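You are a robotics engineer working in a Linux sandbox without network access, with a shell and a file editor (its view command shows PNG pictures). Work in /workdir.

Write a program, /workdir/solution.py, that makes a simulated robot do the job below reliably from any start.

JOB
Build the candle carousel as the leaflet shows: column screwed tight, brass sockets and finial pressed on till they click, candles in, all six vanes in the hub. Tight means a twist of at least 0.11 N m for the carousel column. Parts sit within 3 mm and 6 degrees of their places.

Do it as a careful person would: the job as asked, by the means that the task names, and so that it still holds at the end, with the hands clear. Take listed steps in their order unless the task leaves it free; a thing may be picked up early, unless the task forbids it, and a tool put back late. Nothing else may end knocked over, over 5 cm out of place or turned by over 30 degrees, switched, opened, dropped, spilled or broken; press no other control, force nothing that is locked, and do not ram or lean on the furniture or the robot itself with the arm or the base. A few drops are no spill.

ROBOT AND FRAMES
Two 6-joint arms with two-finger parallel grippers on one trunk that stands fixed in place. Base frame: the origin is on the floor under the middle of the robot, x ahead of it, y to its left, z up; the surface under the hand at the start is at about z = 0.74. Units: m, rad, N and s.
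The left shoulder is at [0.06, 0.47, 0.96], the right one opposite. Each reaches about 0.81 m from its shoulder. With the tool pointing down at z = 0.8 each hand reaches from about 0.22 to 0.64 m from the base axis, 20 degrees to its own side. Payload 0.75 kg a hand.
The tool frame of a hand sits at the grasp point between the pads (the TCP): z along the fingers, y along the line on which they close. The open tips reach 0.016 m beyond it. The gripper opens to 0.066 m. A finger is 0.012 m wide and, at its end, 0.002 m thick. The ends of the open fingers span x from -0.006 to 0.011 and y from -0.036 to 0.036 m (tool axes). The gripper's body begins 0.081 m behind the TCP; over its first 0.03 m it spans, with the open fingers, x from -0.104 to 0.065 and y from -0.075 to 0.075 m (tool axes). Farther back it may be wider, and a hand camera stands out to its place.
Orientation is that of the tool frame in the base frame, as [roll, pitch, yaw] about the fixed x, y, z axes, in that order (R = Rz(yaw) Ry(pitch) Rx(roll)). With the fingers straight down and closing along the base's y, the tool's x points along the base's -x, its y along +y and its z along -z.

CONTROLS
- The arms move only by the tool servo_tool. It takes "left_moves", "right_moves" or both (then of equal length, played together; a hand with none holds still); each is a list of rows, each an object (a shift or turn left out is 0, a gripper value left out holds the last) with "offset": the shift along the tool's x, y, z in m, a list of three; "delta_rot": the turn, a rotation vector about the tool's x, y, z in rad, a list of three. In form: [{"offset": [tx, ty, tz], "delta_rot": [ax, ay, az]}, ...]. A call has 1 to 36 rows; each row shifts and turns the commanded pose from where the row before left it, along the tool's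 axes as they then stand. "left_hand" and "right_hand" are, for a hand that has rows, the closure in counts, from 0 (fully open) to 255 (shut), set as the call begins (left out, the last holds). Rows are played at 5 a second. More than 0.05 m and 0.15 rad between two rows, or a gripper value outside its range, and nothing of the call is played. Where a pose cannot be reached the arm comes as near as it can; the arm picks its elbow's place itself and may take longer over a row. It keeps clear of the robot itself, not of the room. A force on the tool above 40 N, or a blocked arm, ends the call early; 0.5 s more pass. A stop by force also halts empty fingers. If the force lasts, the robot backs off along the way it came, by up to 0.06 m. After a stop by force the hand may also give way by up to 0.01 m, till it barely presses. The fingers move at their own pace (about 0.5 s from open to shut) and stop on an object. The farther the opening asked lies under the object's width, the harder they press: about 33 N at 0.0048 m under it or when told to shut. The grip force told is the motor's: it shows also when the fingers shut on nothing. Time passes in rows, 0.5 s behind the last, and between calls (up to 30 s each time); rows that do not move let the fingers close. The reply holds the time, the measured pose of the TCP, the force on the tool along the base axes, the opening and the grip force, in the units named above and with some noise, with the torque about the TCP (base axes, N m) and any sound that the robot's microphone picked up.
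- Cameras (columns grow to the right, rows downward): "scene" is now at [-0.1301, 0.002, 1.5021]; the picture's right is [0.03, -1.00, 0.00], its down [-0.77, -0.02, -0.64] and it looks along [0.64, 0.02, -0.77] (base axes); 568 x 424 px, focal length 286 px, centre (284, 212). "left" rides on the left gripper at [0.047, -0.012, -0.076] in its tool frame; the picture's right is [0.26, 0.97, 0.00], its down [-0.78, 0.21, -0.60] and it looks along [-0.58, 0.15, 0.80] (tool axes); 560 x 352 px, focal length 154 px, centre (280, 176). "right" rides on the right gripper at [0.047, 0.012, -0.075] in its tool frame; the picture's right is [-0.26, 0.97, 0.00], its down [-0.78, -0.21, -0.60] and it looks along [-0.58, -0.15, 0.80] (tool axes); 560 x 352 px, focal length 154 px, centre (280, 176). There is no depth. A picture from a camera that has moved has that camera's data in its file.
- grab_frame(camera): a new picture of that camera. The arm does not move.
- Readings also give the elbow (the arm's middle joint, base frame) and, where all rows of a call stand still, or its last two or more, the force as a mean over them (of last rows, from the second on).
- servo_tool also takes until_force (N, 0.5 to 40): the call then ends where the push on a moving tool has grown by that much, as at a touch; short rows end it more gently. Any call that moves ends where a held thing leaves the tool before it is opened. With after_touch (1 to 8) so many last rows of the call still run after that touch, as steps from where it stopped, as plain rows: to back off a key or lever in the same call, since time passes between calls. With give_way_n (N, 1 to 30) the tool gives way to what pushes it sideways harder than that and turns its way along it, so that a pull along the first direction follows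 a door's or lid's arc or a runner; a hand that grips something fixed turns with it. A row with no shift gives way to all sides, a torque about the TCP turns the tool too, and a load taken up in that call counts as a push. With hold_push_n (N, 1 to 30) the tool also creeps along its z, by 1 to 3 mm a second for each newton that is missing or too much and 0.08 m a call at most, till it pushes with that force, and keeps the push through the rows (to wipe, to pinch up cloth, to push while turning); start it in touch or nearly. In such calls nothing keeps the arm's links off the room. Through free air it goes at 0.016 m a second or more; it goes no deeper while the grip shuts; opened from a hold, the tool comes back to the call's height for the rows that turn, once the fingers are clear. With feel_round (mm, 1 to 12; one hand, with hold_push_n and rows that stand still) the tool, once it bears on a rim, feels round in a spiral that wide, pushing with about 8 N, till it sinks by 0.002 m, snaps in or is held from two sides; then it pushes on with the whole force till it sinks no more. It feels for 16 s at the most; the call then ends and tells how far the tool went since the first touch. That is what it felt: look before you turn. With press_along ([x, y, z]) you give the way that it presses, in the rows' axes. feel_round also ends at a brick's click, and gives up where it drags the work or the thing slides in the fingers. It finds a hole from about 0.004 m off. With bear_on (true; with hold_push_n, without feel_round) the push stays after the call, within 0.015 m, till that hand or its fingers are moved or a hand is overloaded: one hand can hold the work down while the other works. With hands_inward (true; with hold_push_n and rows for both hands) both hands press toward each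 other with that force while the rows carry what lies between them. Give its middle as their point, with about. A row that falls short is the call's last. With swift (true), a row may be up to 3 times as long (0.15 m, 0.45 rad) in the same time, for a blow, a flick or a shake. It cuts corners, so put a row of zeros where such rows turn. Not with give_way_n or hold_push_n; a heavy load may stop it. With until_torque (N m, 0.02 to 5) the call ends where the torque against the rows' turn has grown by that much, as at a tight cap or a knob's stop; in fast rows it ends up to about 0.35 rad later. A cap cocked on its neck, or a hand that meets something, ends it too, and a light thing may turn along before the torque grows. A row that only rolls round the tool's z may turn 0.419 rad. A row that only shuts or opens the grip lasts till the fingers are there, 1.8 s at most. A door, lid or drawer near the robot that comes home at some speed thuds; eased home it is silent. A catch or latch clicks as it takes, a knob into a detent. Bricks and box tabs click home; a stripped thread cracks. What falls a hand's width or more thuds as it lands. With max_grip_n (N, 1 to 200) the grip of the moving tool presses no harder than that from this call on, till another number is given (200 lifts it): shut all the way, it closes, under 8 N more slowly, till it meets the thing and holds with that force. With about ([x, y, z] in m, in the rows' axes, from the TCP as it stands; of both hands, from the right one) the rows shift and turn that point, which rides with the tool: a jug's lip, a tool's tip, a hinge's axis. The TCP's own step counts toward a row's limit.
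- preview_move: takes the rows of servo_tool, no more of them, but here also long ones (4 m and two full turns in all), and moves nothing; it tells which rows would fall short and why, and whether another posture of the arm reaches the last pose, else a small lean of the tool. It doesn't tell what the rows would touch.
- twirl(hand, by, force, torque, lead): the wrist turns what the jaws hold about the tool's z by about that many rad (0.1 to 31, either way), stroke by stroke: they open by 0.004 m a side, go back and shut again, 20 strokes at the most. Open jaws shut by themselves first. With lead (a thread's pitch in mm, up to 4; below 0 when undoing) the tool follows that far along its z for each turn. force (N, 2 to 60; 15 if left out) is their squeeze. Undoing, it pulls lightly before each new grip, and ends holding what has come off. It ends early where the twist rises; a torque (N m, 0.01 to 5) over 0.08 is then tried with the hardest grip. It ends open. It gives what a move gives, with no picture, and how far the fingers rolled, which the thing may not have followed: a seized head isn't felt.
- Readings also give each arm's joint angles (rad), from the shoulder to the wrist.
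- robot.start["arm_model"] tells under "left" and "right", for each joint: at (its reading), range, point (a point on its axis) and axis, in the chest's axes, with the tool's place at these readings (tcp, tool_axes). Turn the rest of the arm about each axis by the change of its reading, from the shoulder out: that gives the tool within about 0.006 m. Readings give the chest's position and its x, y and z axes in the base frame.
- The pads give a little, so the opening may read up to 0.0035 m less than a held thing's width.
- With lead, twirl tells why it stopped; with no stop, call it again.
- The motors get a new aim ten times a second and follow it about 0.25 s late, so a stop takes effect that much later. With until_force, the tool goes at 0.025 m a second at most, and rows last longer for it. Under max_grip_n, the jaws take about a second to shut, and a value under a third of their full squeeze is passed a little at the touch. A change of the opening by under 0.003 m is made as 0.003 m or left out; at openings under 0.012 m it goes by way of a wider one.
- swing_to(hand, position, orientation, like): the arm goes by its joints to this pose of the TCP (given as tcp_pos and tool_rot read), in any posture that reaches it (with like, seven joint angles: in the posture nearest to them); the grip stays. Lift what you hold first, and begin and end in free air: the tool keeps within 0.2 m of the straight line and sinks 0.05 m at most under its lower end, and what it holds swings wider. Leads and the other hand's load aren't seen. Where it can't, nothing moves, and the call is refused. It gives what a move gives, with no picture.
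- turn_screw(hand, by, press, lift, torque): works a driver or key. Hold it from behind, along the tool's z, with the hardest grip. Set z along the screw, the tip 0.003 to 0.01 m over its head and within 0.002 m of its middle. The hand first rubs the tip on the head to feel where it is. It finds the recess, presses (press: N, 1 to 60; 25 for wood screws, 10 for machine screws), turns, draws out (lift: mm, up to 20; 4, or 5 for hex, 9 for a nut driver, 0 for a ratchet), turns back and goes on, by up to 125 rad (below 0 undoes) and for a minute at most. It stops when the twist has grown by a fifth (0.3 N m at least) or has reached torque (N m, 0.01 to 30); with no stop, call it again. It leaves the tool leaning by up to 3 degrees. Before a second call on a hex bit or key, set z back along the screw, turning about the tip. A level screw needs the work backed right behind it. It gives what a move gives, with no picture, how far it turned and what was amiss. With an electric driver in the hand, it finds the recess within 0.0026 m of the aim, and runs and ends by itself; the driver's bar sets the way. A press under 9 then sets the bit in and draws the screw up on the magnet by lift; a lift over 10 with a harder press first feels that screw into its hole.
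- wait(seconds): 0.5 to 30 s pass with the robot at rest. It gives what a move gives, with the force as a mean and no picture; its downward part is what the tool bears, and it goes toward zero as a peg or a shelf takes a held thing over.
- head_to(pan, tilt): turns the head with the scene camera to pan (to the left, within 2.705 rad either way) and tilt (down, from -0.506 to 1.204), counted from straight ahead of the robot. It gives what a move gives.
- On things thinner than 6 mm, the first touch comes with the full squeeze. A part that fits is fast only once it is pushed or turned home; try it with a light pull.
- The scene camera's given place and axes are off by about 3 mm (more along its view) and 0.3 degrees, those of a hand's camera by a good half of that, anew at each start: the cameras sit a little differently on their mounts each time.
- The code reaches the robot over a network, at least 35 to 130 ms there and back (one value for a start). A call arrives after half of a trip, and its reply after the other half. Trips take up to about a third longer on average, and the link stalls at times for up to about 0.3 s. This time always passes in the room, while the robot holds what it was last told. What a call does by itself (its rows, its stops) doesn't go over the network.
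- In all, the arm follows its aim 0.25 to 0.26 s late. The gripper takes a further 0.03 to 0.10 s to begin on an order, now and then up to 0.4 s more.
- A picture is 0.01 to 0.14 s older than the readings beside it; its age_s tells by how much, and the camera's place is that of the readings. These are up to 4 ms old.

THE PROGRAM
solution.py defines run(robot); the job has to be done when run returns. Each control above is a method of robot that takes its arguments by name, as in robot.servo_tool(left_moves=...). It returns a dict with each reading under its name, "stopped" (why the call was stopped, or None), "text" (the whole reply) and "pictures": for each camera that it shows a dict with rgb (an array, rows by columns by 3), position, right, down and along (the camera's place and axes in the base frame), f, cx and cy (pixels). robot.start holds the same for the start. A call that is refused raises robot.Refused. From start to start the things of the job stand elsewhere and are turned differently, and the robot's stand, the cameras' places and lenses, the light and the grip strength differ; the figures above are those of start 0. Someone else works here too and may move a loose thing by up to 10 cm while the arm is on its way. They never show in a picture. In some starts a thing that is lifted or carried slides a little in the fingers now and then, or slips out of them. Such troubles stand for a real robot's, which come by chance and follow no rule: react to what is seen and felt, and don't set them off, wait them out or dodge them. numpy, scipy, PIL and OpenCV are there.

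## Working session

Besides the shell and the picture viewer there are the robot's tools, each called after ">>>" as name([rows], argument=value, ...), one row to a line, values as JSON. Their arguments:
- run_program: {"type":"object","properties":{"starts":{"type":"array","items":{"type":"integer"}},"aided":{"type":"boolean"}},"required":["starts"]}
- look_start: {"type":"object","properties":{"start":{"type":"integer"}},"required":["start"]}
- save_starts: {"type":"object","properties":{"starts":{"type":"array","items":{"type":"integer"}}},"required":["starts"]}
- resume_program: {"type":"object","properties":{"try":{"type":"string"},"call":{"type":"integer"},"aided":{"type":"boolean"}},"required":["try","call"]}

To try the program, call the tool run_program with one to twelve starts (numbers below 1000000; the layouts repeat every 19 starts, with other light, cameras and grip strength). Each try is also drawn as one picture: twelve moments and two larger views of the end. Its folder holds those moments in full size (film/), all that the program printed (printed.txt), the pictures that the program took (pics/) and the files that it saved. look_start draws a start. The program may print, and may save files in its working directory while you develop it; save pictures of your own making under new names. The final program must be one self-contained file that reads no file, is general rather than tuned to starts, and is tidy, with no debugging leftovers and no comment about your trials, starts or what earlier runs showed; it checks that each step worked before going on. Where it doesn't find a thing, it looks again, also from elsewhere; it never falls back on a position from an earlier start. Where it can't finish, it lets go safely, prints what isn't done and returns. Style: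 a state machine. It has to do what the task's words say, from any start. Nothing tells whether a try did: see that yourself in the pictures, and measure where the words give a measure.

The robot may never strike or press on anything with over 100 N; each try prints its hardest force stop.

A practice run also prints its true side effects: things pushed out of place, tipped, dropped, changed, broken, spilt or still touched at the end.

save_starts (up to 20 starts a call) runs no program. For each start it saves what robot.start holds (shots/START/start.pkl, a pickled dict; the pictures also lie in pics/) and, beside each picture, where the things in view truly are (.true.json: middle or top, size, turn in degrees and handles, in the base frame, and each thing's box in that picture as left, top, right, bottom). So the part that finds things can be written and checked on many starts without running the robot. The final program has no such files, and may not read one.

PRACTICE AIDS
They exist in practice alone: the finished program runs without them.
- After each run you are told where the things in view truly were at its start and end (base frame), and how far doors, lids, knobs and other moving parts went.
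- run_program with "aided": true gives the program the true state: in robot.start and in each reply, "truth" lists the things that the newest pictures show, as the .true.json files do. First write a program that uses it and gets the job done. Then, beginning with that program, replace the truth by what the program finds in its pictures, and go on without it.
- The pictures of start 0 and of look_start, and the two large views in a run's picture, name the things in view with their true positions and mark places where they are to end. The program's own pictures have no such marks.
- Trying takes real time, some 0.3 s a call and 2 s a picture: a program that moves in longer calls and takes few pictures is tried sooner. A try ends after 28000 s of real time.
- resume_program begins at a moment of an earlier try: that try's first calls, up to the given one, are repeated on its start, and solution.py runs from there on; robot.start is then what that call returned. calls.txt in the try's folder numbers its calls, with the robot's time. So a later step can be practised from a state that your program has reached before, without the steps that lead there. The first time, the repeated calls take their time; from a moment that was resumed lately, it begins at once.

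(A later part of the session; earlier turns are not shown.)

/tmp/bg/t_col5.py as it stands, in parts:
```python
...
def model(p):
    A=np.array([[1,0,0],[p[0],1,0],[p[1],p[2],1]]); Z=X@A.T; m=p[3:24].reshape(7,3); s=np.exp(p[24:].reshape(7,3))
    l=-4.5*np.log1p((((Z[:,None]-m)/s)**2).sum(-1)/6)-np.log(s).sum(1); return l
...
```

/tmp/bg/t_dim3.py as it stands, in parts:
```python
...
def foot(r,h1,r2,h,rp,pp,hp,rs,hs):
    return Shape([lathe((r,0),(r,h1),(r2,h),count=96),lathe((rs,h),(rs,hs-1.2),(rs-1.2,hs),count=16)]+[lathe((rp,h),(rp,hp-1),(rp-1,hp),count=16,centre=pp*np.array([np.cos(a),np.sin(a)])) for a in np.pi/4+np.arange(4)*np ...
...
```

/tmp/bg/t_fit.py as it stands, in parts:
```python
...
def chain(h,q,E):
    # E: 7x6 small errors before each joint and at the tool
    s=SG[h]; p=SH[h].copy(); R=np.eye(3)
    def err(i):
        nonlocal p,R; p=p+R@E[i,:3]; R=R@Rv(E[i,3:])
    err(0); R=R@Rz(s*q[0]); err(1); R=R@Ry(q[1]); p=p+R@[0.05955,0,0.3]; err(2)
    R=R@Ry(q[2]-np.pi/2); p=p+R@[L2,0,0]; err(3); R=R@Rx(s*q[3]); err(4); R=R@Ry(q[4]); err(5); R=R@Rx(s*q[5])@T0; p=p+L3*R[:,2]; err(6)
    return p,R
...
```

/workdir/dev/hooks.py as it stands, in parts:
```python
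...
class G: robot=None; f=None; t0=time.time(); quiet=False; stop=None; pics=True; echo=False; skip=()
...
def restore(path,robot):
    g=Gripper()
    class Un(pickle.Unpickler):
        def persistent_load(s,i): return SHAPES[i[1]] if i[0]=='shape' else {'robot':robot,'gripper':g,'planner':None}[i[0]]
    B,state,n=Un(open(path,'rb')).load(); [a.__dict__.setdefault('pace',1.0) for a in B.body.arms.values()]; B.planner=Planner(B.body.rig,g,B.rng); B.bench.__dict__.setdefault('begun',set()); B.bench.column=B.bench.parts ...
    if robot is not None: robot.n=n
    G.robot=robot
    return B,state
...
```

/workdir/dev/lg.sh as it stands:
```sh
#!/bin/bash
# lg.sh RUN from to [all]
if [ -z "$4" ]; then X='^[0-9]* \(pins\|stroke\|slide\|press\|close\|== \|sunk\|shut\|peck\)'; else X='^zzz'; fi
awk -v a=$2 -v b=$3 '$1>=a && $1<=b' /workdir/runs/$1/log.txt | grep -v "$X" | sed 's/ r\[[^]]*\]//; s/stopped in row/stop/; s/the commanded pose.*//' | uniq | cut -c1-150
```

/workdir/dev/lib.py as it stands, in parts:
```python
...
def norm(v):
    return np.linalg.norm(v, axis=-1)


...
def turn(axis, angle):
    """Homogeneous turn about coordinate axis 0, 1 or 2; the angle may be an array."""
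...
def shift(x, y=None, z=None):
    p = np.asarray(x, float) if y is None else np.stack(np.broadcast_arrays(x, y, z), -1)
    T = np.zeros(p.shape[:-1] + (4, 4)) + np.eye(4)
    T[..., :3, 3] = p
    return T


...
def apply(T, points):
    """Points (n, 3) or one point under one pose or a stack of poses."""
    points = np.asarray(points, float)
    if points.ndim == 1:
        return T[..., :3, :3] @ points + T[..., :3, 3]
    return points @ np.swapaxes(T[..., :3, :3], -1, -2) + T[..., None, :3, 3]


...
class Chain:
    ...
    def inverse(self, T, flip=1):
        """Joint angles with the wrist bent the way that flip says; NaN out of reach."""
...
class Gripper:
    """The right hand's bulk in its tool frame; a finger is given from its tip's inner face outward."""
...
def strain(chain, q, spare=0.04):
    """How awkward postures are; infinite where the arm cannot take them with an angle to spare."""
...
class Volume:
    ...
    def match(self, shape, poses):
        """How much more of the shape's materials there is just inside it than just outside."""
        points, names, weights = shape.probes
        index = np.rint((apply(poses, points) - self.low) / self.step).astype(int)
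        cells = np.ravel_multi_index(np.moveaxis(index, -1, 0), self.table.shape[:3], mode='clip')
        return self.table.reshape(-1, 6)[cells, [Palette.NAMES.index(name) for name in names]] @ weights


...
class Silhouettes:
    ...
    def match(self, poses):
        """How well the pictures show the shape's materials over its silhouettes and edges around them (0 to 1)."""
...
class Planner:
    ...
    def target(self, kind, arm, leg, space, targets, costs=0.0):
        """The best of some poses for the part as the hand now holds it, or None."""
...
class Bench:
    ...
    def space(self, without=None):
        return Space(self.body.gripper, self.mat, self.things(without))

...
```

```bash
cd /workdir/dev; cat m7_way.py; cat m9_plan.py
```

```text
# ------------------------------------------------------ routes and lookouts

def strain(chain, q, spare=0.04):
    """How awkward postures are; infinite where the arm cannot take them with an angle to spare."""
    with np.errstate(invalid='ignore'):
        cost = (np.maximum(0, 0.9 - q[..., 2]) / 0.45) ** 2 + (np.maximum(0, 0.6 - q[..., 4]) / 0.3) ** 2 \
            + (np.maximum(0, q[..., 4] - 1.8) / 0.3) ** 2 + 0.3 * np.maximum(0, abs(q[..., 3]) - 1.2) ** 2 \
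            + (np.maximum(0, q[..., 2] - 2.4) / 0.3) ** 2 + 0.02 * q[..., 5] ** 2
        fine = chain.allowed(q, spare) & (q[..., 2] > 0.36 + 1.5 * spare) & (q[..., 4] > 0.18 + spare) & (abs(q[..., 0]) < 1.9)
    return np.where(fine, cost, np.inf)


def stray(chain, q, rng):
    """A random posture near another: with the tool shifted aside and up, or with the arm drawn in. None if it will not do."""
    size = rng.uniform(0.06, 1)
    if rng.random() < 0.4:
        q = np.clip(q + size * rng.uniform([-0.35, -0.9, -0.1, 0, 0, 0], [0.35, -0.1, 0.7, 0, 0, 0]), chain.LOW + 0.15, chain.HIGH - 0.05)
    else:
        step = size * rng.uniform([-0.15, -0.15, 0], [0.15, 0.15, rng.choice([0.04, 0.25, 0.25])])
        q = chain.inverse(shift(step) @ chain.forward(q))
    x, _, z = chain.forward(q)[:3, 3]
    return q if np.isfinite(strain(chain, q)) and x > 0.16 and z < TABLE_HEIGHT + 0.42 else None


def route(arm, space, goal, rng, slope, margin=0.022):
    """Postures to pass on a clear way to a goal posture; None if there is none.
    From the little room that there may be at its ends, the room must grow at a slope up to the margin."""
    chain, ends = arm.chain, np.array([arm.goal, goal])
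    room = np.minimum(list(space.gaps(chain, ends, arm.opening, arm.load)), 0.01 + 0.06 * slope)
    levers = np.array([0.55, 0.55, 0.35, 0.12, 0.2, 0.11])

    def apart(a, b):
        return norm((a[:, None] - b) * levers)

    def clear(postures):
        needs = np.minimum(margin, np.min(room + slope * apart(postures, ends), 1) - 0.003)
        return all(gap >= need for gap, need in zip(space.gaps(chain, postures, arm.opening, arm.load), needs))

    def between(a, b):
        count = int(norm((b - a) * levers) / 0.012) + 1
        return a + rng.permutation(np.arange(0.5, count))[:, None] / count * (b - a)

    if clear(between(*ends)):
        return ends[1:]
    trees, vias, meetings = [[[q]] for q in ends], set(), 0
    for own, other in (trees, trees[::-1]) * 800:
        branch = own[int(len(own) * rng.random() ** 2)]
        q = stray(chain, branch[-1], rng) if meetings < 16 else None
        if q is not None and clear(q[None]) and clear(between(branch[-1], q)):
            own.append(branch + [q])
            back = min(other, key=lambda branch: norm((branch[-1] - q) * levers))
            if clear(between(q, back[-1])):
                meetings += 1
                vias.update(map(tuple, own[-1][1:] + back[1:]))
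    raised = np.vstack(chain.inverse(shift(0, 0, [[0.02], [0.04], [0.07], [0.11], [0.17], [0.24]]) @ chain.forward(ends)))
    stops = np.array([*ends, *vias, *raised[np.isfinite(strain(chain, raised))]])
    lengths, checked = apart(stops, stops) + 0.04, set()
    while (before := csgraph.dijkstra(lengths, indices=1, return_predecessors=True)[1])[0] >= 0:
        way = [0]
        while way[-1] != 1:
            way.append(before[way[-1]])
        for a, b in zip(way, way[1:]):
            if (a, b) not in checked and not clear(between(stops[a], stops[b])):
                lengths[a, b] = lengths[b, a] = np.inf
                break
            checked.add((a, b))
        else:
            return stops[way[1:]]
    return None


def sight(arm, tools, targets):
    """For tool poses, the targets' offsets from the camera and whether it would see them."""
    cameras = tools @ arm.seat
    local = apply(inv(cameras), targets)
    lens = arm.lens()
    pixels = local[..., :2] / np.maximum(local[..., 2:], 1e-3) * lens.f + lens.centre
    inside = np.all(abs(pixels - lens.centre) < lens.centre - 12, -1)
    if arm.load:
        shape, H = arm.load
        inside &= ~shape.hides(H, arm.seat[:3, 3], apply(inv(tools), targets).reshape(-1, 3)).reshape(inside.shape)
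    return targets - cameras[:, None, :3, 3], inside & lens.sees(pixels, local[..., 2])


def tour(arm, postures):
    """The postures in a short order, from where the arm is."""
    order = [arm.goal]
    while postures:
        order.append(postures.pop(int(np.argmin(norm((np.array(postures) - order[-1]) * [3, 3, 2, 1, 1, 1])))))
    return order[1:]


def glances(arm, space, T, targets, count, rng):
    """Postures near a tool pose, with the tool turned the same, whose pictures fix the targets' place best."""
    tools = T @ shift(rng.uniform([-0.06, -0.06, -0.07], [0.05, 0.06, 0.0], (400, 3)))
    postures = arm.chain.inverse(tools)
    keep = strain(arm.chain, postures) < strain(arm.chain, arm.chain.inverse(T)) + 1
    postures, (offsets, seen) = postures[keep], sight(arm, tools[keep], targets)
    way = unit(offsets.mean(1))
    gains = (seen.mean(1) ** 2 / norm(offsets.mean(1)) ** 2)[:, None, None] * (np.eye(3) - way[:, :, None] * way[:, None])
    known, chosen, free = 0.5 * np.eye(3), [], np.ones(len(postures), bool)
    while len(chosen) < count and free.any():
        best = np.where(free, np.trace(np.linalg.inv(known + gains), axis1=1, axis2=2), np.inf).argmin()
        free[best] = False
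        if next(space.gaps(arm.chain, postures[best][None], arm.opening, arm.load)) > 0.016:
            free &= norm(way - way[best]) > 0.12
            known = known + gains[best]
            chosen.append(postures[best])
    return tour(arm, chosen)


def lookouts(arm, space, targets, count, rng, lowest, margin=0.03):
    """Postures whose pictures together cover the targets, in a short order."""
    chain, n = arm.chain, 2500
    aims = targets[rng.integers(len(targets), size=n)]
    radial = np.arctan2(*(aims - chain.shoulder)[:, 1::-1].T)
    tools = hand_pose(aims, radial + rng.uniform(-1, 1, n), rng.uniform(0, 0.75, n), rng.uniform(-np.pi, np.pi, n))
    rays = unit(np.c_[rng.uniform(-0.7, 0.7, n), rng.uniform(-0.9, -0.2, n), np.ones(n)]) * rng.uniform(0.17, 0.36, (n, 1))
    tools = tools @ shift(-apply(arm.seat, rays))
    postures = chain.inverse(tools)
    keep = (strain(chain, postures) < 1.0) & (tools[:, 2, 3] > lowest)
    tools, postures = tools[keep], postures[keep]
    offsets, seen = sight(arm, tools, targets)
    detail = seen * np.maximum(0, -unit(offsets)[..., 2]) ** 2 * (0.2 / np.maximum(norm(offsets), 0.2)) ** 2
    covered, chosen, open_ = np.full(len(targets), 0.15), [], np.ones(len(tools), bool)
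    while len(chosen) < count and open_.any():
        best = np.where(open_, np.sum(1 / covered - 1 / (covered + detail), 1), -1).argmax()
        open_[best] = False
        if next(space.gaps(chain, postures[best][None], arm.opening, arm.load)) >= margin:
            open_ &= norm(tools[:, :3, 3] - tools[best, :3, 3]) > 0.04
            covered += detail[best]
            chosen.append(postures[best])
    return tour(arm, chosen)


class Body:
    """Both arms. One works while the other waits out at its side."""

    def __init__(self, robot, rng):
        self.robot, self.rng, self.rig, self.gripper = robot, rng, Rig(robot.start), Gripper()
        self.arms, self.busy = {hand: Arm(robot, hand, self.rig, self.gripper) for hand in HANDS}, None

    def nearest(self, thing):
        return min(self.arms.values(), key=lambda arm: norm(arm.chain.shoulder - thing.middle))

    @staticmethod
    def waiting_posture(arm):
        return arm.chain.inverse(hand_pose([0.25, -0.66 * arm.chain.side, 1.05], -0.7 * arm.chain.side, 0.1))

    def travel(self, arm, posture, space, **options):
        if self.busy is not arm:
            self.park(space)
            arm.resync()
        self.busy = arm
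        if not np.isfinite(strain(arm.chain, posture, 0)):
            raise Trouble('a pose is out of reach')
        for slope in (0.25, 0.1, 0.03):
            stops = route(arm, space, posture, self.rng, slope)
            if stops is not None:
                if slope < 0.25: log('route slope', slope)  #dev
                path = [q for a, b in zip([arm.goal, *stops], stops) for q in [*arm.sweep(a, b), b]]
                return arm.follow(path[:-1], **options)
        raise Trouble('there is no clear way')

    def park(self, space):
        if self.busy:
            self.travel(self.busy, self.waiting_posture(self.busy), space)
            self.busy = None

    def look_from(self, arm, postures, space):
        views = []
        for posture in postures:
            self.travel(arm, posture, space, rest=2)
            views.append(arm.look())
        return views

# ---------------------------------------------------------------- planning

class Handling:
    """How one kind of part is held, lifted and set down. Lengths are given in mm, angles in degrees.

    holds: (pose between the pads in the part's frame, width, cost for mounting)
    rests: (direction that points down, cost) for setting it down between two grips
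    tilts: for each rest, another direction that may point down as it is let go, since it tips back from there
    steepest, dread: the most that the hand may lean for mounting, and the cost of that lean
    """

    def __init__(self, holds, depth, steepest, rise, rests=(), squeeze=200, room=14, pace=1.0, dread=1.0, tilts=()):
        self.holds, self.depth, self.steepest, self.dread, self.rests = holds, depth / 1000, steepest, dread, rests
        self.rise, self.squeeze, self.room, self.pace, self.tilts = rise / 1000, squeeze, room / 1000, pace, tilts


def at(x, z, roll=0, yaw=0):
    return turn(2, np.radians(yaw)) @ shift(x / 1000, 0, z / 1000) @ turn(0, np.radians(roll))


def tipped(degrees):
    return np.array([np.sin(np.radians(degrees)), 0, -np.cos(np.radians(degrees))])


HANDLING = {
    'foot': Handling([(at(0, 25, yaw=yaw), 8, 0) for yaw in range(0, 90, 15)], 4, 50, 24, pace=0.25),
    'column': Handling([(at(0, 45), 22, 0), (at(0, 70), 22, 0.4), (at(0, 124), 18, 1.5)], 7, 90, 30,
                       [(tipped(91.2), 0.5), (-EZ, 1.5)]),
    'socket': Handling([(at(0, 20), 19.7, 0), (at(0, 2.5), 18, np.inf)], 4, 10, 25,
                       [(-EZ, 0), (tipped(57.2), 0.5), (tipped(109.4), 0.5)]),
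    'candle': Handling([(at(0, 34), 13, 0), (at(0, 50), 13, 0.3)], 5, 30, 30, [(-EZ, 0.5), (tipped(90), 1)],
                       squeeze=15, dread=16),
    'hub': Handling([(at(0, 12, yaw=90), 47.7, 0)], 4, 40, 55, [(-EZ, 0), (EX, 2)], room=18),
    'vane': Handling([(at(14, 5.5), 9.8, 0), (at(25, 5.5), 9.8, 0.7), (at(25, 5.75, roll=90), 11.5, 4), (at(0, -8, yaw=90), 8, np.inf)],
                     4, 45, 45, [((0.16, 0.5, -0.85), 0), ((-0.11, 0.99, -0.07), 2)],
                     tilts=[(0.12, 0.74, -0.66), (-0.13, 0.96, 0.26)]),
    'finial': Handling([(at(0, 9.5), 15.2, 0)], 4, 10, 40, [(-EZ, 0), (tipped(90), 1)]),
}


def tilted(kind, poses):
    """For resting poses of a part, the tilted ones from which it tips back into them."""
    corners, downs = SHAPES[kind].corners, np.array([down for down, _ in HANDLING[kind].rests])
    rolls = np.array(list(map(arc, HANDLING[kind].tilts, downs)))[(poses[:, 2, :3] @ downs.T).argmin(1)]
    pivots = corners[(poses[:, 2, :3] @ corners.T).argmin(1)]
    rolled = poses @ pose(pivots, rolls) @ shift(-pivots)
    return shift(0, 0, apply(poses, corners)[..., 2].min(1) - apply(rolled, corners)[..., 2].min(1)) @ rolled


class Grips:
    """The tool poses for holding one kind of part, by class and by spin about the part's axis.
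    The class stays the same while the part is held; the spin is free, as the part looks the same."""

    def __init__(self, gripper, kind):
        shape, handling = SHAPES[kind], HANDLING[kind]
        pitches = range(0, 181, 15) if shape.order != 1 else range(-170, 181, 10)
        pads, rows = shift(handling.depth * EZ - Gripper.TIP), []
        for (hold, width, cost), pitch, side in itertools.product(handling.holds, pitches, (0, 1)):
            G = hold @ hand_pose(np.zeros(3), 0, np.radians(pitch), np.pi * side) @ pads
            local = apply(inv(G), shape.skin)
            local[:, 1] = abs(local[:, 1])
            if gripper.body(local).min() > 0.005 and gripper.finger_gap(local, width / 1000 + 0.003).min() > 0:
                steepness, in_sight = abs(pitch) / handling.steepest, apply(inv(G), -0.03 * EZ)[0] < 0.05
                square = np.all(gripper.finger_gap(local[local[:, 1] > width / 2000 + 0.0004], width / 1000 - 0.001) > 0.0005)
                mounting = cost + 0.1 * side + handling.dread * steepness ** 2
                rows.append((G, width / 1000, mounting if steepness <= 1 and in_sight and square else np.inf))
        poses, self.widths, self.mounting = map(np.array, zip(*rows))
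        spins = shape.order or 24
        self.poses = turn(2, 2 * np.pi * np.arange(spins) / spins) @ poses[:, None]
        self.openings = np.minimum(self.widths + handling.room, Gripper.WIDEST)
        self.outlines = np.array([np.vstack([finger[:4] for finger in gripper.fingers(opening)] + [gripper.bulk])
                                  for opening in self.openings])


def turned_like(poses, T, angle=0.224):
    return T is not None and np.sum(poses[..., :3, :3] * T[:3, :3], (-1, -2)) > 1 + 2 * np.cos(angle)


class Leg:
    """One carry: a hand takes a part with a grip and brings it to a pose, which may be its goal.
    With a rough grip the part may turn as the fingers close, so it is carried the way it lay."""

    def __init__(self, hand, grip, width, opening, cost, target=None, final=False):
        self.hand, self.grip, self.width, self.opening, self.cost = hand, grip, width, opening, cost
        self.target, self.final, self.rough, self.tipping = target, final, target is None, np.eye(4)


class Planner:
    """Finds the cheapest chain of carries that brings a part to a goal, setting it down on the way if need be."""

    BACK, EXTRA_LEG, MOST_RESTS = 0.04, 2.5, 3

    def __init__(self, rig, gripper, rng):
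        self.chains, self.gripper, self.rng = [rig.chain[hand] for hand in HANDS], gripper, rng
        self.grips, self.shunned, self.draw = {kind: Grips(gripper, kind) for kind in HANDLING}, [], 0

    def renew(self):
        self.shunned, self.draw = [], self.draw + 1

    def shun(self, leg, T):
        """Keep further plans away from a grip that has not served with the part at a pose."""
        self.shunned.append((HANDS.index(leg.hand), T @ leg.grip))
        self.draw += 1

    def effort(self, kind, k, tools):
        """How awkward some grips are for a hand."""
        dislike = sum(2.5 * turned_like(tools, T, 0.5) * (norm(tools[:, :3, 3] - T[:3, 3]) < 0.02) for hand, T in self.shunned if hand == k)
        return strain(self.chains[k], self.chains[k].inverse(self.stops(kind, tools))).mean(0) + dislike

    def stops(self, kind, tools):
        """The poses that must be in reach with these: themselves, backed off, and lifted."""
        return np.array([tools, tools @ shift(0, 0, -self.BACK), shift(0, 0, HANDLING[kind].rise) @ tools])

    def reach_costs(self, kind, poses, mat):
        """How awkward each grip is for each hand, with the part at each pose."""
        grips = self.grips[kind]
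        costs = np.full((len(poses), 2) + grips.poses.shape[:2], np.inf, np.float32)
        p, c, s = np.nonzero(np.einsum('pi,csi->pcs', poses[:, 2, :3], grips.poses[..., :3, 2]) < 0.1)
        tools = poses[p] @ grips.poses[c, s]
        margins = np.where(grips.outlines[0, :, 2] > 0, -0.0005, 0.005)
        clear = np.all(heights(mat, apply(tools, grips.outlines[c])) > margins, 1)
        p, c, s, tools = p[clear], c[clear], s[clear], tools[clear]
        slant = 0.6 * (np.arccos(-tools[:, 2, 2].clip(-1, 1)) / 0.8) ** 2 + 2 * tools[:, 2, 1] ** 2
        for k in range(2):
            costs[p, k, c, s] = self.effort(kind, k, tools) + slant
        return costs

    def crowding(self, kind, space, chain, tool, width, opening):
        """The cost of the little room that the hand has on its way to and from a grip, and of anything that overhangs it."""
        gap, rise = np.inf, HANDLING[kind].rise
        for size, tools in ((opening, tool @ shift(0, 0, np.linspace(0, -self.BACK, 4))),
                            (width, shift(0, 0, np.linspace(0, rise, 3)) @ tool)):
            for gap in itertools.accumulate(space.gaps(chain, chain.inverse(tools), size), min, initial=gap):
                if gap < 0.0009:
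                    return np.inf
        beyond = chain.inverse(np.array([tool @ shift(0, 0, -self.BACK - 0.025), shift(0, 0, rise + 0.02) @ tool]))
        return 0.002 / gap - 0.07 + (min(space.gaps(chain, beyond, opening)) < 0.003)

    def resting_places(self, kind, space, rests=None, most=700):
        """Poses on the mat with room around them, and their costs. The same ones are drawn as long as they serve."""
        shape, n, rng = SHAPES[kind], 12 * most, np.random.default_rng(self.draw)
        downs, costs = map(np.array, zip(*(rests or HANDLING[kind].rests)))
        choice = rng.integers(len(downs), size=n)
        poses = turn(2, rng.uniform(-np.pi, np.pi, n)) @ laid(unit(downs))[choice]
        spots = rng.uniform(-1, 1, (n, 2)) * MAT_HALF - apply(poses, shape.middle)[:, :2]
        poses = shift(*spots.T, -(poses[:, 2, :3] @ shape.corners.T).min(1)) @ poses
        outline = apply(poses, shape.skin[::len(shape.skin) // 25])[..., :2]
        gaps = cKDTree(apply(inv(space.mat), space.points)[:, :2]).query(outline, distance_upper_bound=0.08)[0].min(1)
        keep = np.flatnonzero((gaps > 0.018) & np.all(abs(outline) < MAT_HALF, (1, 2)))[:most]
        return space.mat @ poses[keep], costs[choice[keep]] + 0.02 / gaps[keep]

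    def plan(self, thing, goal, here, there=None, favour=None):
        """The first carry toward a goal, or None. Given the room as it is going to be (`there`),
        the part is only set aside, to where it can be taken from then."""
        kind, T = thing.kind, thing.T
        if not thing.shape.order:
            T = T @ turn(2, np.arctan2(T[2, 1], T[2, 0]))
        poses, settled = np.array([T, goal]), np.arange(2)
        costs = self.reach_costs(kind, poses, here.mat)
        costs[0] -= turned_like(T @ self.grips[kind].poses, favour)
        checked = set()
        steps, cost = (None, np.inf) if there else self.cheapest(kind, poses, settled, costs, np.zeros(0), checked, here, here)
        if cost > self.EXTRA_LEG + 1.5 and HANDLING[kind].rests and np.isfinite(costs[0]).any():
            places, extra = self.resting_places(kind, there or here, most=450 if HANDLING[kind].tilts else 700)
            settled = np.arange(2 + len(places))
            if HANDLING[kind].tilts:
                places, extra, settled = np.vstack([places, tilted(kind, places)]), np.r_[extra, extra + 1], np.r_[settled, settled[2:]]
            poses = np.vstack([poses, places])
            costs = np.vstack([costs] + [self.reach_costs(kind, places[k:k + 10], here.mat) for k in range(0, len(places), 10)])
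            steps, cost = self.cheapest(kind, poses, settled, costs, extra + self.EXTRA_LEG, checked, here, there or here)
        if steps is None:
            self.draw += 1
            return None
        grips, ((_, k, c, s), (p, _, _, spin)) = self.grips[kind], steps[:2]
        self.steps = steps, poses, costs  #dev
        grip = inv(thing.T) @ T @ grips.poses[c, s]
        leg = Leg(HANDS[k], grip, grips.widths[c], grips.openings[c], cost, poses[p] @ grips.poses[c, spin] @ inv(grip), p == 1)
        leg.tipping = inv(poses[p]) @ poses[settled[p]]
        return leg

    def cheapest(self, kind, poses, settled, costs, extra, checked, here, there):
        """Steps (pose, hand, class, spin) from pose 0 to pose 1, where a part let go at pose p comes to lie at settled[p].
        Room is checked only for steps that look best."""
        grips, best, found = self.grips[kind], costs.min(-1), (None, np.inf)
        for attempt in range(3000):
            holding, lying = [best[1] + grips.mounting], [np.full(len(extra), np.inf)]
            for _ in range(self.MOST_RESTS):
                lying.append((best[settled[2:]] + holding[-1]).min((1, 2)) + extra)
                via = (best[2:] + lying[-1][:, None, None]).min(0, initial=np.inf)
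                holding.append(np.minimum(holding[0], via))
            if there is not here:
                holding[-1] = via
            cost = np.min(best[0] + holding[-1])
            if cost + 0.01 * attempt >= found[1]:
                break
            steps, p = [], 0
            for level in range(self.MOST_RESTS, -1, -1):
                k, c = np.unravel_index(np.argmin(best[p] + holding[level]), best[p].shape)
                direct = grips.mounting[c] if steps or there is here else np.inf
                after = int(np.argmin(best[:, k, c] + np.r_[np.inf, direct, lying[level]]))
                steps += [(n, k, c, costs[n, k, c].argmin()) for n in (p, after)]
                p = settled[after]
                if p == 1:
                    break
            for p, k, c, s in sorted(set(steps) - checked):
                if np.isfinite(cost):
                    checked.add((p, k, c, s))
                    more = self.crowding(kind, there if p else here, self.chains[k], poses[p] @ grips.poses[c, s],
                                         grips.widths[c], grips.openings[c])
                    costs[p, k, c, s] += more
                    cost, best[p, k, c] = cost + more, costs[p, k, c].min()
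            if cost < found[1]:
                found = steps, cost
        return found

    def rough_plan(self, thing, space, favour=None):
        """A carry for a part that lies where no proper grip reaches it, or None."""
        rng, n, best = self.rng, 12000, None
        holds, widths, _ = map(np.array, zip(*HANDLING[thing.kind].holds))
        surface = apply(thing.T, thing.shape.skin)
        for hand in (0, 1) * 20:
            if best and hand == 0:
                break
            chain, choice, depths = self.chains[hand], rng.integers(len(holds), size=n), rng.uniform(0.001, 0.005, n)
            azimuths = np.arctan2(*(thing.middle - chain.shoulder)[1::-1]) + rng.normal(0, 0.8, n)
            tools = hand_pose((thing.T @ holds[choice])[:, :3, 3], azimuths, rng.uniform(0, 1, n), rng.uniform(-np.pi, np.pi, n))
            if favour is not None:
                tools[:1000, :3, :3] = Rotation.from_rotvec(rng.normal(0, 0.04, (1000, 3))).as_matrix() @ favour[:3, :3]
            tools = tools @ shift(np.c_[rng.normal(0, 0.0015, (n, 2)), depths] - Gripper.TIP)
            openings = np.minimum(widths[choice] / 1000 + rng.uniform(0.006, 0.022, n), Gripper.WIDEST)
            skews = tools[:, :3, 1] @ thing.T[:3, 0 if thing.shape.order == 1 else 2]
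            costs = self.effort(thing.kind, hand, tools) + 8 * skews ** 2 + 0.005 / depths - 2 * turned_like(tools, favour)
            for side in (-0.5, 0.5):
                costs[heights(space.mat, apply(tools @ shift(0, side * openings, 0), Gripper.TIP)) < 0] = np.inf
            for k in np.argsort(costs)[:2500]:
                if costs[k] < (best.cost if best else np.inf):
                    local = apply(shift(0, 0, np.arange(3) * 0.005) @ inv(tools[k]), surface)
                    gap, width = self.gripper.finger_gap(local, openings[k]).min(), widths[choice[k]] / 1000
                    if gap > 0.0015:
                        cost = costs[k] + 0.003 / gap + self.crowding(thing.kind, space, chain, tools[k], width, openings[k])
                        if cost < (best.cost if best else np.inf):
                            best = Leg(HANDS[hand], inv(thing.T) @ tools[k], width, openings[k], cost)
        return best

    @staticmethod
    def hold(arm, leg):
        return inv(arm.load[1]) if arm.load else leg.grip

    def target(self, kind, arm, leg, space, targets, costs=0.0):
        """The best of some poses for the part as the hand now holds it, or None."""
        tools = targets @ self.hold(arm, leg)
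        costs = costs + strain(arm.chain, arm.chain.inverse(self.stops(kind, tools)), 0.015).mean(0) + 2 * tools[:, 2, 2] + 2
        best, least = None, np.inf
        for k in np.argsort(costs)[:400]:
            if costs[k] < least:
                cost = costs[k] + self.crowding(kind, space, arm.chain, shift(0, 0, 0.002) @ tools[k], leg.width, leg.opening)
                best, least = (targets[k], cost) if cost < least else (best, least)
        return best

    def spot(self, thing, goal, arm, leg, space):
        """A pose on the open mat for a held part turned the way it lay, if possible with a way on to its goal; or None."""
        places, costs = self.resting_places(thing.kind, space, [(-thing.T[2, :3], 0)], 3000)
        tips = apply(places @ self.hold(arm, leg), np.vstack(self.gripper.fingers(leg.opening)))
        places = shift(0, 0, np.maximum(space.mat[2, 3] - tips[..., 2].min(1), 0)) @ places
        costs = 2 * costs + 15 * np.maximum(norm((places[:, :3, 3] - arm.chain.shoulder)[:, :2]) - 0.46, 0)
        for _ in range(8):
            T = self.target(thing.kind, arm, leg, space, places, costs)
            if T is None or self.plan(Thing(thing.kind, T), goal, space):
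                break
            costs += turned_like(places, T, 0.7) * (1 + 3 * (norm(places[:, :3, 3] - T[:3, 3]) < 0.08))
        return T
```

```bash
cd /workdir/dev; sed -n 95,215p m1_kin.py; ./lg.sh 054_start88 730 762 all | cut -c1-200 | tail -50; ls ../runs/054_start88/s | tail -8; cat hooks.py
```

```text
def blend(A, B, s):
    return pose(A[:3, 3] + s * (B[:3, 3] - A[:3, 3]), s * rotvec(B @ inv(A))) @ shift(-A[:3, 3]) @ A


def laid(down):
    """The turn about the origin that makes a direction (or each of several) point down."""
    return turn(1, np.arccos(np.clip(-down[..., 2], -1, 1))) @ turn(2, -np.arctan2(down[..., 1], down[..., 0]))


def levelled(T, height):
    return shift(T[0, 3], T[1, 3], height) @ turn(2, np.arctan2(T[1, 0], T[0, 0]))


def spin_toward(T, reference):
    """The angle about its own z axis that brings T nearest to a reference pose."""
    M = inv(T) @ reference
    return np.arctan2(M[1, 0] - M[0, 1], M[0, 0] + M[1, 1])


def alike(T, reference, order):
    """T spun about its z axis toward a reference pose, by whole parts of a turn, or freely if order is 0."""
    spin = spin_toward(T, reference)
    return T @ turn(2, spin - wrap(spin, 2 * np.pi / order) if order else spin)


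def hand_pose(position, azimuth=0.0, lean=0.0, roll=0.0):
    """Fingers down, leaning to point toward the azimuth, the camera trailing when roll is 0."""
    return shift(position) @ turn(2, azimuth) @ turn(1, np.pi - np.asarray(lean)) @ turn(2, roll)


# -------------------------------------------------------------- kinematics

class Chain:
    """One arm's links, with the errors of its readings (joint zeros, sag, camera seat)."""

    UPPER = np.array([0.05955, 0.0, 0.3])
    FORE, HAND = 0.3, 0.2
    LOW = np.array([-3.0, -1.75, 0.30, -2.98, -1.78, -2.98])
    HIGH = np.array([3.0, 1.20, 2.74, 2.98, 2.14, 2.98])
    SPREAD = np.array([.03, .03, .03, .08, .05, .05] + [.002] * 3 + [.004] * 3 + [.008] * 3)

    def __init__(self, hand, start):
        self.side = 1 if hand == 'right' else -1
        self.shoulder = np.array(start['chest position']) + start['arm_model'][hand]['point'][1]
        self.seat = inv(read_pose(start, hand)) @ camera_pose(start['pictures'][hand])
        self.error = np.zeros(len(self.SPREAD))

    def frames(self, q):
        """Elbow, wrist and tool frames for joint angles (..., 6)."""
        q = np.moveaxis(np.asarray(q, float), -1, 0)
        s = self.side
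        elbow = shift(self.shoulder) @ turn(2, s * q[0]) @ turn(1, q[1]) @ shift(self.UPPER)
        wrist = elbow @ turn(1, q[2] - np.pi / 2) @ shift(self.FORE, 0, 0) @ turn(0, s * q[3])
        tool = wrist @ turn(1, q[4]) @ turn(0, s * q[5]) @ turn(1, np.pi / 2) @ shift(0, 0, self.HAND)
        return elbow, wrist, tool

    def forward(self, q):
        return self.frames(q)[2]

    def inverse(self, T, flip=1):
        """Joint angles with the wrist bent the way that flip says; NaN out of reach."""
        d = T[..., :3, 3] - self.HAND * T[..., :3, 2] - self.shoulder
        azimuth, upper = np.arctan2(d[..., 1], d[..., 0]), norm(self.UPPER)
        crank = np.arctan2(self.UPPER[0], self.UPPER[2])
        c = (norm(d) ** 2 - upper ** 2 - self.FORE ** 2) / (2 * upper * self.FORE)
        bend = np.arccos(np.where(abs(c) <= 1, c, np.nan))
        lift = np.arctan2(norm(d[..., :2]), d[..., 2]) \
            - np.arctan2(self.FORE * np.sin(bend), upper + self.FORE * np.cos(bend))
        M = inv(turn(2, azimuth) @ turn(1, lift + bend - np.pi / 2)) @ T @ turn(1, -np.pi / 2)
        pitch = flip * np.arccos(np.clip(M[..., 0, 0], -1, 1))
        twist = np.arctan2(flip * M[..., 1, 0], -flip * M[..., 2, 0])
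        N = inv(turn(0, twist) @ turn(1, pitch)) @ M
        roll = np.arctan2(N[..., 2, 1], N[..., 1, 1])
        s = self.side
        return np.stack([s * azimuth, lift - crank, bend + crank, s * twist, pitch, s * roll], -1)

    def inverse_near(self, T, q):
        options = np.stack([self.inverse(T, 1), self.inverse(T, -1)])
        options[..., [3, 5]] = q[[3, 5]] + wrap(options[..., [3, 5]] - q[[3, 5]])
        return options[int(abs(options[1, 3] - q[3]) < abs(options[0, 3] - q[3]))]

    def offsets(self, q, error=None):
        """True joint angles less their readings."""
        e = self.error if error is None else error
        q = np.asarray(q, float)
        fore = np.sin(q[..., 1] + q[..., 2])
        hand = np.sin(q[..., 1] + q[..., 2]) * np.cos(q[..., 4]) \
            + np.cos(q[..., 1] + q[..., 2]) * np.sin(q[..., 4]) * np.cos(q[..., 3])
        out = np.zeros(q.shape) + e[:6]
        out[..., 1] += e[12] * (np.sin(q[..., 1] + 0.2) + fore - 1.5)
        out[..., 2] += e[13] * (fore + 0.4 * hand - 1.1)
        out[..., 4] += e[14] * hand
        return out

    def correction(self, q, error=None):
        """Takes a pose as it is read at joint readings q to the true one."""
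        return self.forward(q + self.offsets(q, error)) @ inv(self.forward(q))

    def true_camera(self, T, q, error=None):
        e = self.error if error is None else error
        return self.correction(q, e) @ T @ pose(e[6:9], e[9:12])

    def allowed(self, q_true, margin=0.0):
        q = q_true - self.offsets(np.nan_to_num(q_true))
        return np.all((q >= self.LOW + margin) & (q <= self.HIGH - margin), -1)


def read_pose(reply, hand):
    return pose(reply[hand + '_tcp_pos'], Rotation.from_euler('xyz', reply[hand + '_tool_rot']).as_rotvec())


def read_joints(reply, hand):
    return np.array(reply[hand + '_joint angles'])[[0, 1, 3, 4, 5, 6]]


def camera_pose(picture):
    axes = np.array([picture['right'], picture['down'], picture['along']]).T
    return pose(picture['position'], Rotation.from_matrix(axes).as_rotvec())

731 lift [0.1 -0.1 30. ] [-1.03 -0.42 -3.77]
732 held 0.68 59 d[-0.1 0. -0.7] w 11.7 TRUE d[2.4 1.2 0.2] tilt 0/1
732 == mount candle 1859s
738 held 0.75 58 d[-0.4 -0.  0.9] w 11.7 TRUE d[3.1 -1. -0.2] tilt 1/0
738 built socket 0.66 317 d[-1.2 0.7 -0.6] TRUE d[3.8 -1.1 1. ] tilt 0/0
738 audit candle False 0.29 80 d[-0.1 -0.3 -0.2] TRUE d[30.8 -48.1 28.7] tilt 1/0
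751 peck [0. 0.] [-0. -0.9 -4.9] tool [-0.7 -0.7 -0. ]
752 slide 4.0 [0. 0. 2.2] [-10.76 -7.21  0.33]
754 sunk 1.4 [-7.82 -5.32 8.63]
754 == release candle 1909s
756 TROUBLE a pose is out of reach 
756 == recover candle 1915s
759 == choose candle 1918s
759 == inspect candle 1918s
1733_mount.pkl
1754_recover.pkl
1757_choose.pkl
1757_inspect.pkl
1769_choose.pkl
1774_recover.pkl
1777_choose.pkl
1777_inspect.pkl
"""dev hooks, injected into lib"""
import pickle, time, os, sys, io
import numpy as np, cv2
import lib
from lib import *
from sheet import sheet
exec(open('/workdir/dev/rec.py').read().replace("if extra: print(","if extra: log("))
class G: robot=None; f=None; t0=time.time(); quiet=False; stop=None; pics=True; echo=False; skip=()
def log(*a):
    if G.f is None: G.f=open('log.txt','a')
    line=f"{getattr(G.robot,'n',0)} "+' '.join(str(x) for x in a).replace('np.float64','').replace('  ',' ').replace('[ ','[')
    G.f.write(line+'\n'); G.f.flush()
    if G.echo: print(line)
def change(A,B,shape):
    if not shape.order: B=alike(B,A,0)
    return f"d{mm(B[:3,3]-A[:3,3])} r{deg(rotvec(B@inv(A)))}"
def draw(view,items,scale=3,centre=None,size=60):
    c=view.project(apply(items[0][1],items[0][0].middle) if centre is None else centre)[0]
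    M=np.array([[scale,0,scale*(size-c[0])],[0,scale,scale*(size-c[1])]],float)
    im=cv2.warpAffine(view.rgb,M,(int(2*size*scale),)*2,flags=cv2.INTER_CUBIC)
    for k,(sh,T) in list(enumerate(items))[::-1]:
        X,px,*_=seen_edges(sh,T,view,[],most=200)
        for p in px@M[:,:2].T+M[:,2]: cv2.circle(im,tuple(np.rint(p*16).astype(int)),8,[(0,255,255),(255,0,255),(0,255,0),(80,80,255)][k%4],-1,cv2.LINE_AA,4)
    return im
def note(tag,views,items):
    if not G.pics or not views: return
    os.makedirs('n',exist_ok=True); ims=[]
    for v in views[:4]:
        sh,T=items[0]; c=apply(T,sh.middle); size=float(np.clip(1.25*sh.radius*v.f/max(norm(c-v.eye),.03),40,170)); ims.append(draw(v,items,150/size,c,size))
    sheet(ims,4 if len(ims)>3 else len(ims),f"n/{G.robot.n:04d}_{tag}.jpg")
def describe(B):
    if not B.leg: return 'NONE'
    if B.leg.rough: L=B.leg; W=B.part.T@L.grip; return f"ROUGH {L.hand} {L.cost:.1f} @{mm(apply(inv(B.bench.mat.T),B.part.middle)[:2])} open {mm(L.opening)} lean {deg(angle_between(W[:3,2],-EZ))} y {L.grip[:3,1].round(2)}"
    steps,poses,costs=B.planner.steps; g=B.planner.grips[B.part.kind]; o=[]
    for p,k,c,s in steps:
        W=poses[p]@g.poses[c,s]
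        o.append(f"{'LR'[k]}{deg(angle_between(W[:3,2],-EZ)):.0f}"+('' if p==1 else f"@{mm(apply(inv(B.bench.mat.T),poses[p][:3,3])[:2]).round().astype(int)}t{deg(angle_between(poses[p][:3,2],EZ)):.0f}")+f"({costs[p,k,c,s]:.1f})")
    return f"{B.leg.cost:.1f} w{mm(B.leg.width)} "+' '.join(o)
class Pk(pickle.Pickler):
    def persistent_id(s,o):
        if isinstance(o,Shape): return ('shape',[k for k,v in SHAPES.items() if v is o][0])
        if o is G.robot and o is not None: return ('robot',)
        if isinstance(o,Gripper): return ('gripper',)
        if isinstance(o,Planner): return ('planner',)
def dump(B,state,path):
    keep=[(a.depths,) for a in B.body.arms.values()]
    for a in B.body.arms.values(): a.depths={}
    for v in getattr(B,'views',[]): v.cache={}
    with open(path,'wb') as f: Pk(f).dump((B,state,G.robot.n))
    for a,k in zip(B.body.arms.values(),keep): a.depths=k[0]
def restore(path,robot):
    g=Gripper()
    class Un(pickle.Unpickler):
        def persistent_load(s,i): return SHAPES[i[1]] if i[0]=='shape' else {'robot':robot,'gripper':g,'planner':None}[i[0]]
    B,state,n=Un(open(path,'rb')).load(); [a.__dict__.setdefault('pace',1.0) for a in B.body.arms.values()]; B.planner=Planner(B.body.rig,g,B.rng); B.bench.__dict__.setdefault('begun',set()); B.bench.column=B.bench.parts[1]; B.leg and B.leg.__dict__.setdefault('tipping',np.eye(4)); B.moved=collections.Counter(getattr(B,'moved',())); B.__dict__.setdefault('stuck',[]); [B.__dict__.setdefault(k,v) for k,v in dict(felt_home=False,tidy=B.sited,doubt=False,moved=set(),misses=[],unseen=np.zeros(3),jams=0,seated={s:True for s in B.bench.built}).items()]
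    if robot is not None: robot.n=n
    G.robot=robot
    return B,state
def checkpoint(B,state):
    name=state.__name__; log('==',name,B.part.kind if B.part else '',f'{time.time()-G.t0:.0f}s')
    if name in('choose','mount','straddle','inspect','recover') and G.pics: os.makedirs('s',exist_ok=True); dump(B,name,f's/{G.robot.n:04d}_{name}.pkl')
    if name=='choose' and B.sited and int(os.getcwd().split('start')[-1].split('/')[0] if 'start' in os.getcwd() else -1) in G.skip:
        be=B.bench; be.parts=[p for p in be.parts if p.kind not in('socket','candle')]
    if G.stop and G.stop(B,name): raise Stop()
class Stop(Exception): pass
def truth(thing):
    L=[t for t in getattr(G.robot,'truth',None) or [] if thing.kind in t['name'].split()[-1]]
    if not L: return ''
    t=min(L,key=lambda t:norm(np.array(t['centre'])-thing.middle))
    return f"TRUE d{mm(np.array(t['centre'])-thing.middle)} tilt {t['tilt']}/{deg(angle_between(thing.T[:3,2],EZ)):.0f}"+(f" yaw {t['yaw']:.0f}/{deg(np.arctan2(thing.T[1,0],thing.T[0,0])):.0f}" if thing.shape.order else '')
for k in ('truth','log','note','change','describe','checkpoint','mm','deg'): setattr(lib,k,globals()[k])
def start(robot,path=None,stop=None):
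    G.robot=robot=Recorder(robot,1 if path else 0); G.stop=stop
    try:
        if path: B,state=restore('/workdir/runs/'+path,robot); B.run(getattr(B,state))
        else: Builder(robot).run()
    except Stop: print('stopped at',robot.n)
    print('calls',robot.n,f'{time.time()-G.t0:.0f}s cpu {time.process_time():.0f}s')
```

```bash
cd /workdir/dev; cat > t_88.py <<'E'
from hooks import *
import hooks
G.pics=False; G.f=open('/dev/null','w')
B,state=restore('/workdir/runs/054_start88/s/1754_recover.pkl',None)
arm=B.arm; slot=B.slot; leg=B.leg
print('foot',B.bench.foot.T[:3,3], 'model',B.model[0].T[:3,3],[norm((B.bench.foot.T[:3,3]-a.chain.shoulder)[:2]) for a in B.body.arms.values()])
poses = shift(B.part.T[:3, 3] - slot.T[:3, 3]) @ slot.T @ turn(2, 2 * np.pi * np.arange(48) / 48)
T=B.planner.target(slot.kind,arm,leg,B.bench.space(slot),poses)
tool=T@leg.grip
print(tool.round(3))
for dz in (0,0.01,0.02,0.03,0.04,0.05,0.06):
    q=arm.chain.inverse(shift(0,0,dz)@tool); print(dz,q.round(3),strain(arm.chain,q,0))
print(T[2,3]+0.024-apply(tool,Gripper.TIP)[2])
E
python3 t_88.py; grep -n "built foot\|down \|site\|refit foot\|column " ../runs/054_start88/log.txt | cut -c1-170 | head -40
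```

```text
foot [ 0.4678 -0.1044  0.7503] model [ 0.4503 -0.1596  0.75  ] [np.float64(0.704415843287264), np.float64(0.5477175422882429)]
[[ 0.187  0.982 -0.     0.468]
 [ 0.982 -0.187 -0.    -0.107]
 [-0.    -0.    -1.     0.963]
 [ 0.     0.     0.     1.   ]]
0 [ 0.728  0.744  0.751 -0.     1.647  2.487] 0.23263652118991035
0.01 [ 0.728  0.75   0.707 -0.     1.685  2.487] 0.3079711161799659
0.02 [ 0.728  0.759  0.656 -0.     1.727  2.487] 0.41806049213766944
0.03 [ 0.728  0.773  0.596 -0.     1.772  2.487] 0.5794963953118031
0.04 [ 0.728  0.794  0.523 -0.     1.825  2.487] 0.8315008418653436
0.05 [ 0.728  0.827  0.425 -0.     1.89   2.487] 1.3289554203945386
0.06 [0.728   nan   nan   nan   nan   nan] inf
0.018500000000000072
8:65 == choose_site 317s
9:65 site [-45. -190.  0.] [(0.741), (0.499)]
11:65 == clear_site 317s
22:82 == set_down socket 368s
24:90 down [0.3 0.5 -1.5]
26:93 == clear_site socket 384s
37:113 == set_down socket 413s
39:123 down [-0.1 -0.8 -1.1]
41:126 == clear_site socket 435s
52:144 == set_down finial 469s
54:152 down [-1.7 0.3 0.8]
56:155 == clear_site finial 498s
59:161 built foot 0.66 212 d[-0.2 -0.7 -0.5] r[-0.  0.2 -0.2] TRUE d[3.6 -0.4 1.6] tilt 0/0 yaw -90/0
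67:177 == set_down foot 541s
69:184 down [-1.4 -1.3 -0.4]
71:187 == clear_site foot 563s
73:187 plan column 7.3 w22.0 R29@[100 -205]t91(0.7) R29@[-27 -42]t91(0.6) L31@[-27 -42]t91(0.7) L60(1.3)
74:187 == approach column 567s
75:193 refit column [(1.12), (1.12)] d[0.1 0.4 0.9] r[-0.3 0.2 0. ]
76:193 plan column 6.2 w22.0 R29@[100 -204]t91(-0.3) R29@[-27 -42]t91(0.6) L31@[-27 -42]t91(0.7) L60(1.3)
77:193 == grasp column 580s
80:201 == lift column 591s
83:203 == set_down column 594s
85:210 down [0. -0.9 -0. ]
86:213 == choose column 609s
87:213 plan column 2.6 w22.0 L31@[-26 -43]t91(0.7) L60(1.3)
88:213 == approach column 609s
89:221 refit column [(1.39)] d[-0.4 -0.8 -0.4] r[0.1 -0.  0.4]
90:221 plan column 1.6 w22.0 L31@[-26 -44]t91(-0.3) L60(1.3)
91:221 == grasp column 620s
94:230 == lift column 627s
97:232 == mount column 630s
99:238 built foot 0.08 101 d[7. -0.2 0.3] r[-0. -0. -4.1] TRUE d[9.2 50.2 0.8] tilt 0/0 yaw -140/-56
101:250 built foot 0.6 365 d[13.9 50. -0.1] r[0. 0. 1.6] TRUE d[2.3 0. 1.1] tilt 0/0 yaw -140/-50
102:250 audit column False 0.07 375 d[0.4 0.4 -0.1] r[0. 0. 0.] TRUE d[-141.7  -2.  63.8] tilt 29/0
103:250 == mount column 669s
105:256 built foot 0.64 98 d[0.3 0.2 0.1] r[0. -0. 0.] TRUE d[2.1 -0.1 1. ] tilt 0/0 yaw -140/-50
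106:256 audit column False 0.09 177 d[0. 0.5 0. ] r[-0.1 -0.  0. ] TRUE d[-55.9 67.9 20.7] tilt 1/0
109:273 == release column 705s
110:276 == check column 710s
```

```bash
cd /workdir/runs; python3 - <<'E'
import re,glob,numpy as np
for f in sorted(glob.glob('0[345]*_start*/log.txt')):
    if f<'038': continue
    st=''
    for l in open(f):
        if ' == ' in l: st=l.split('==')[1].strip()
        m=re.match(r'(\d+) built foot ([\d.]+) \d+ d\[([^\]]*)\]',l)
        if m:
            d=np.array(m[3].split(),float)
            if np.linalg.norm(d)>10 and float(m[2])>0.3: print(f.split('/')[0],m[1],st,m[2],d)
E
ls | tail -12; cat 054_start88/printed.txt | tail -20; ls 054_start88
```

```text
048_start64 169 inspect foot 469s 0.68 [  4.5 -59.8  -0.1]
049_start72 100 inspect foot 362s 0.71 [-31.7  -9.3   0.1]
052_start86 202 inspect foot 630s 0.37 [ 4.6 15.5  2.5]
052_start89 176 inspect foot 561s 0.59 [-78.1  44.1   1. ]
054_start88 250 mount column 630s 0.6 [13.9 50.  -0.1]
052_start86
052_start89
052_start92
053_start86
054_start84
054_start85
054_start87
054_start88
054_start90
054_start91
054_start93
054_start94
release: a pose is out of reach
reseat: a pose is out of reach
reseat: a pose is out of reach
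Not done or not sure: finial
calls 1791 3941s cpu 434s
calls.pkl
calls.txt
film
film.png
log.txt
n
pics
printed.txt
s
solution.py
```

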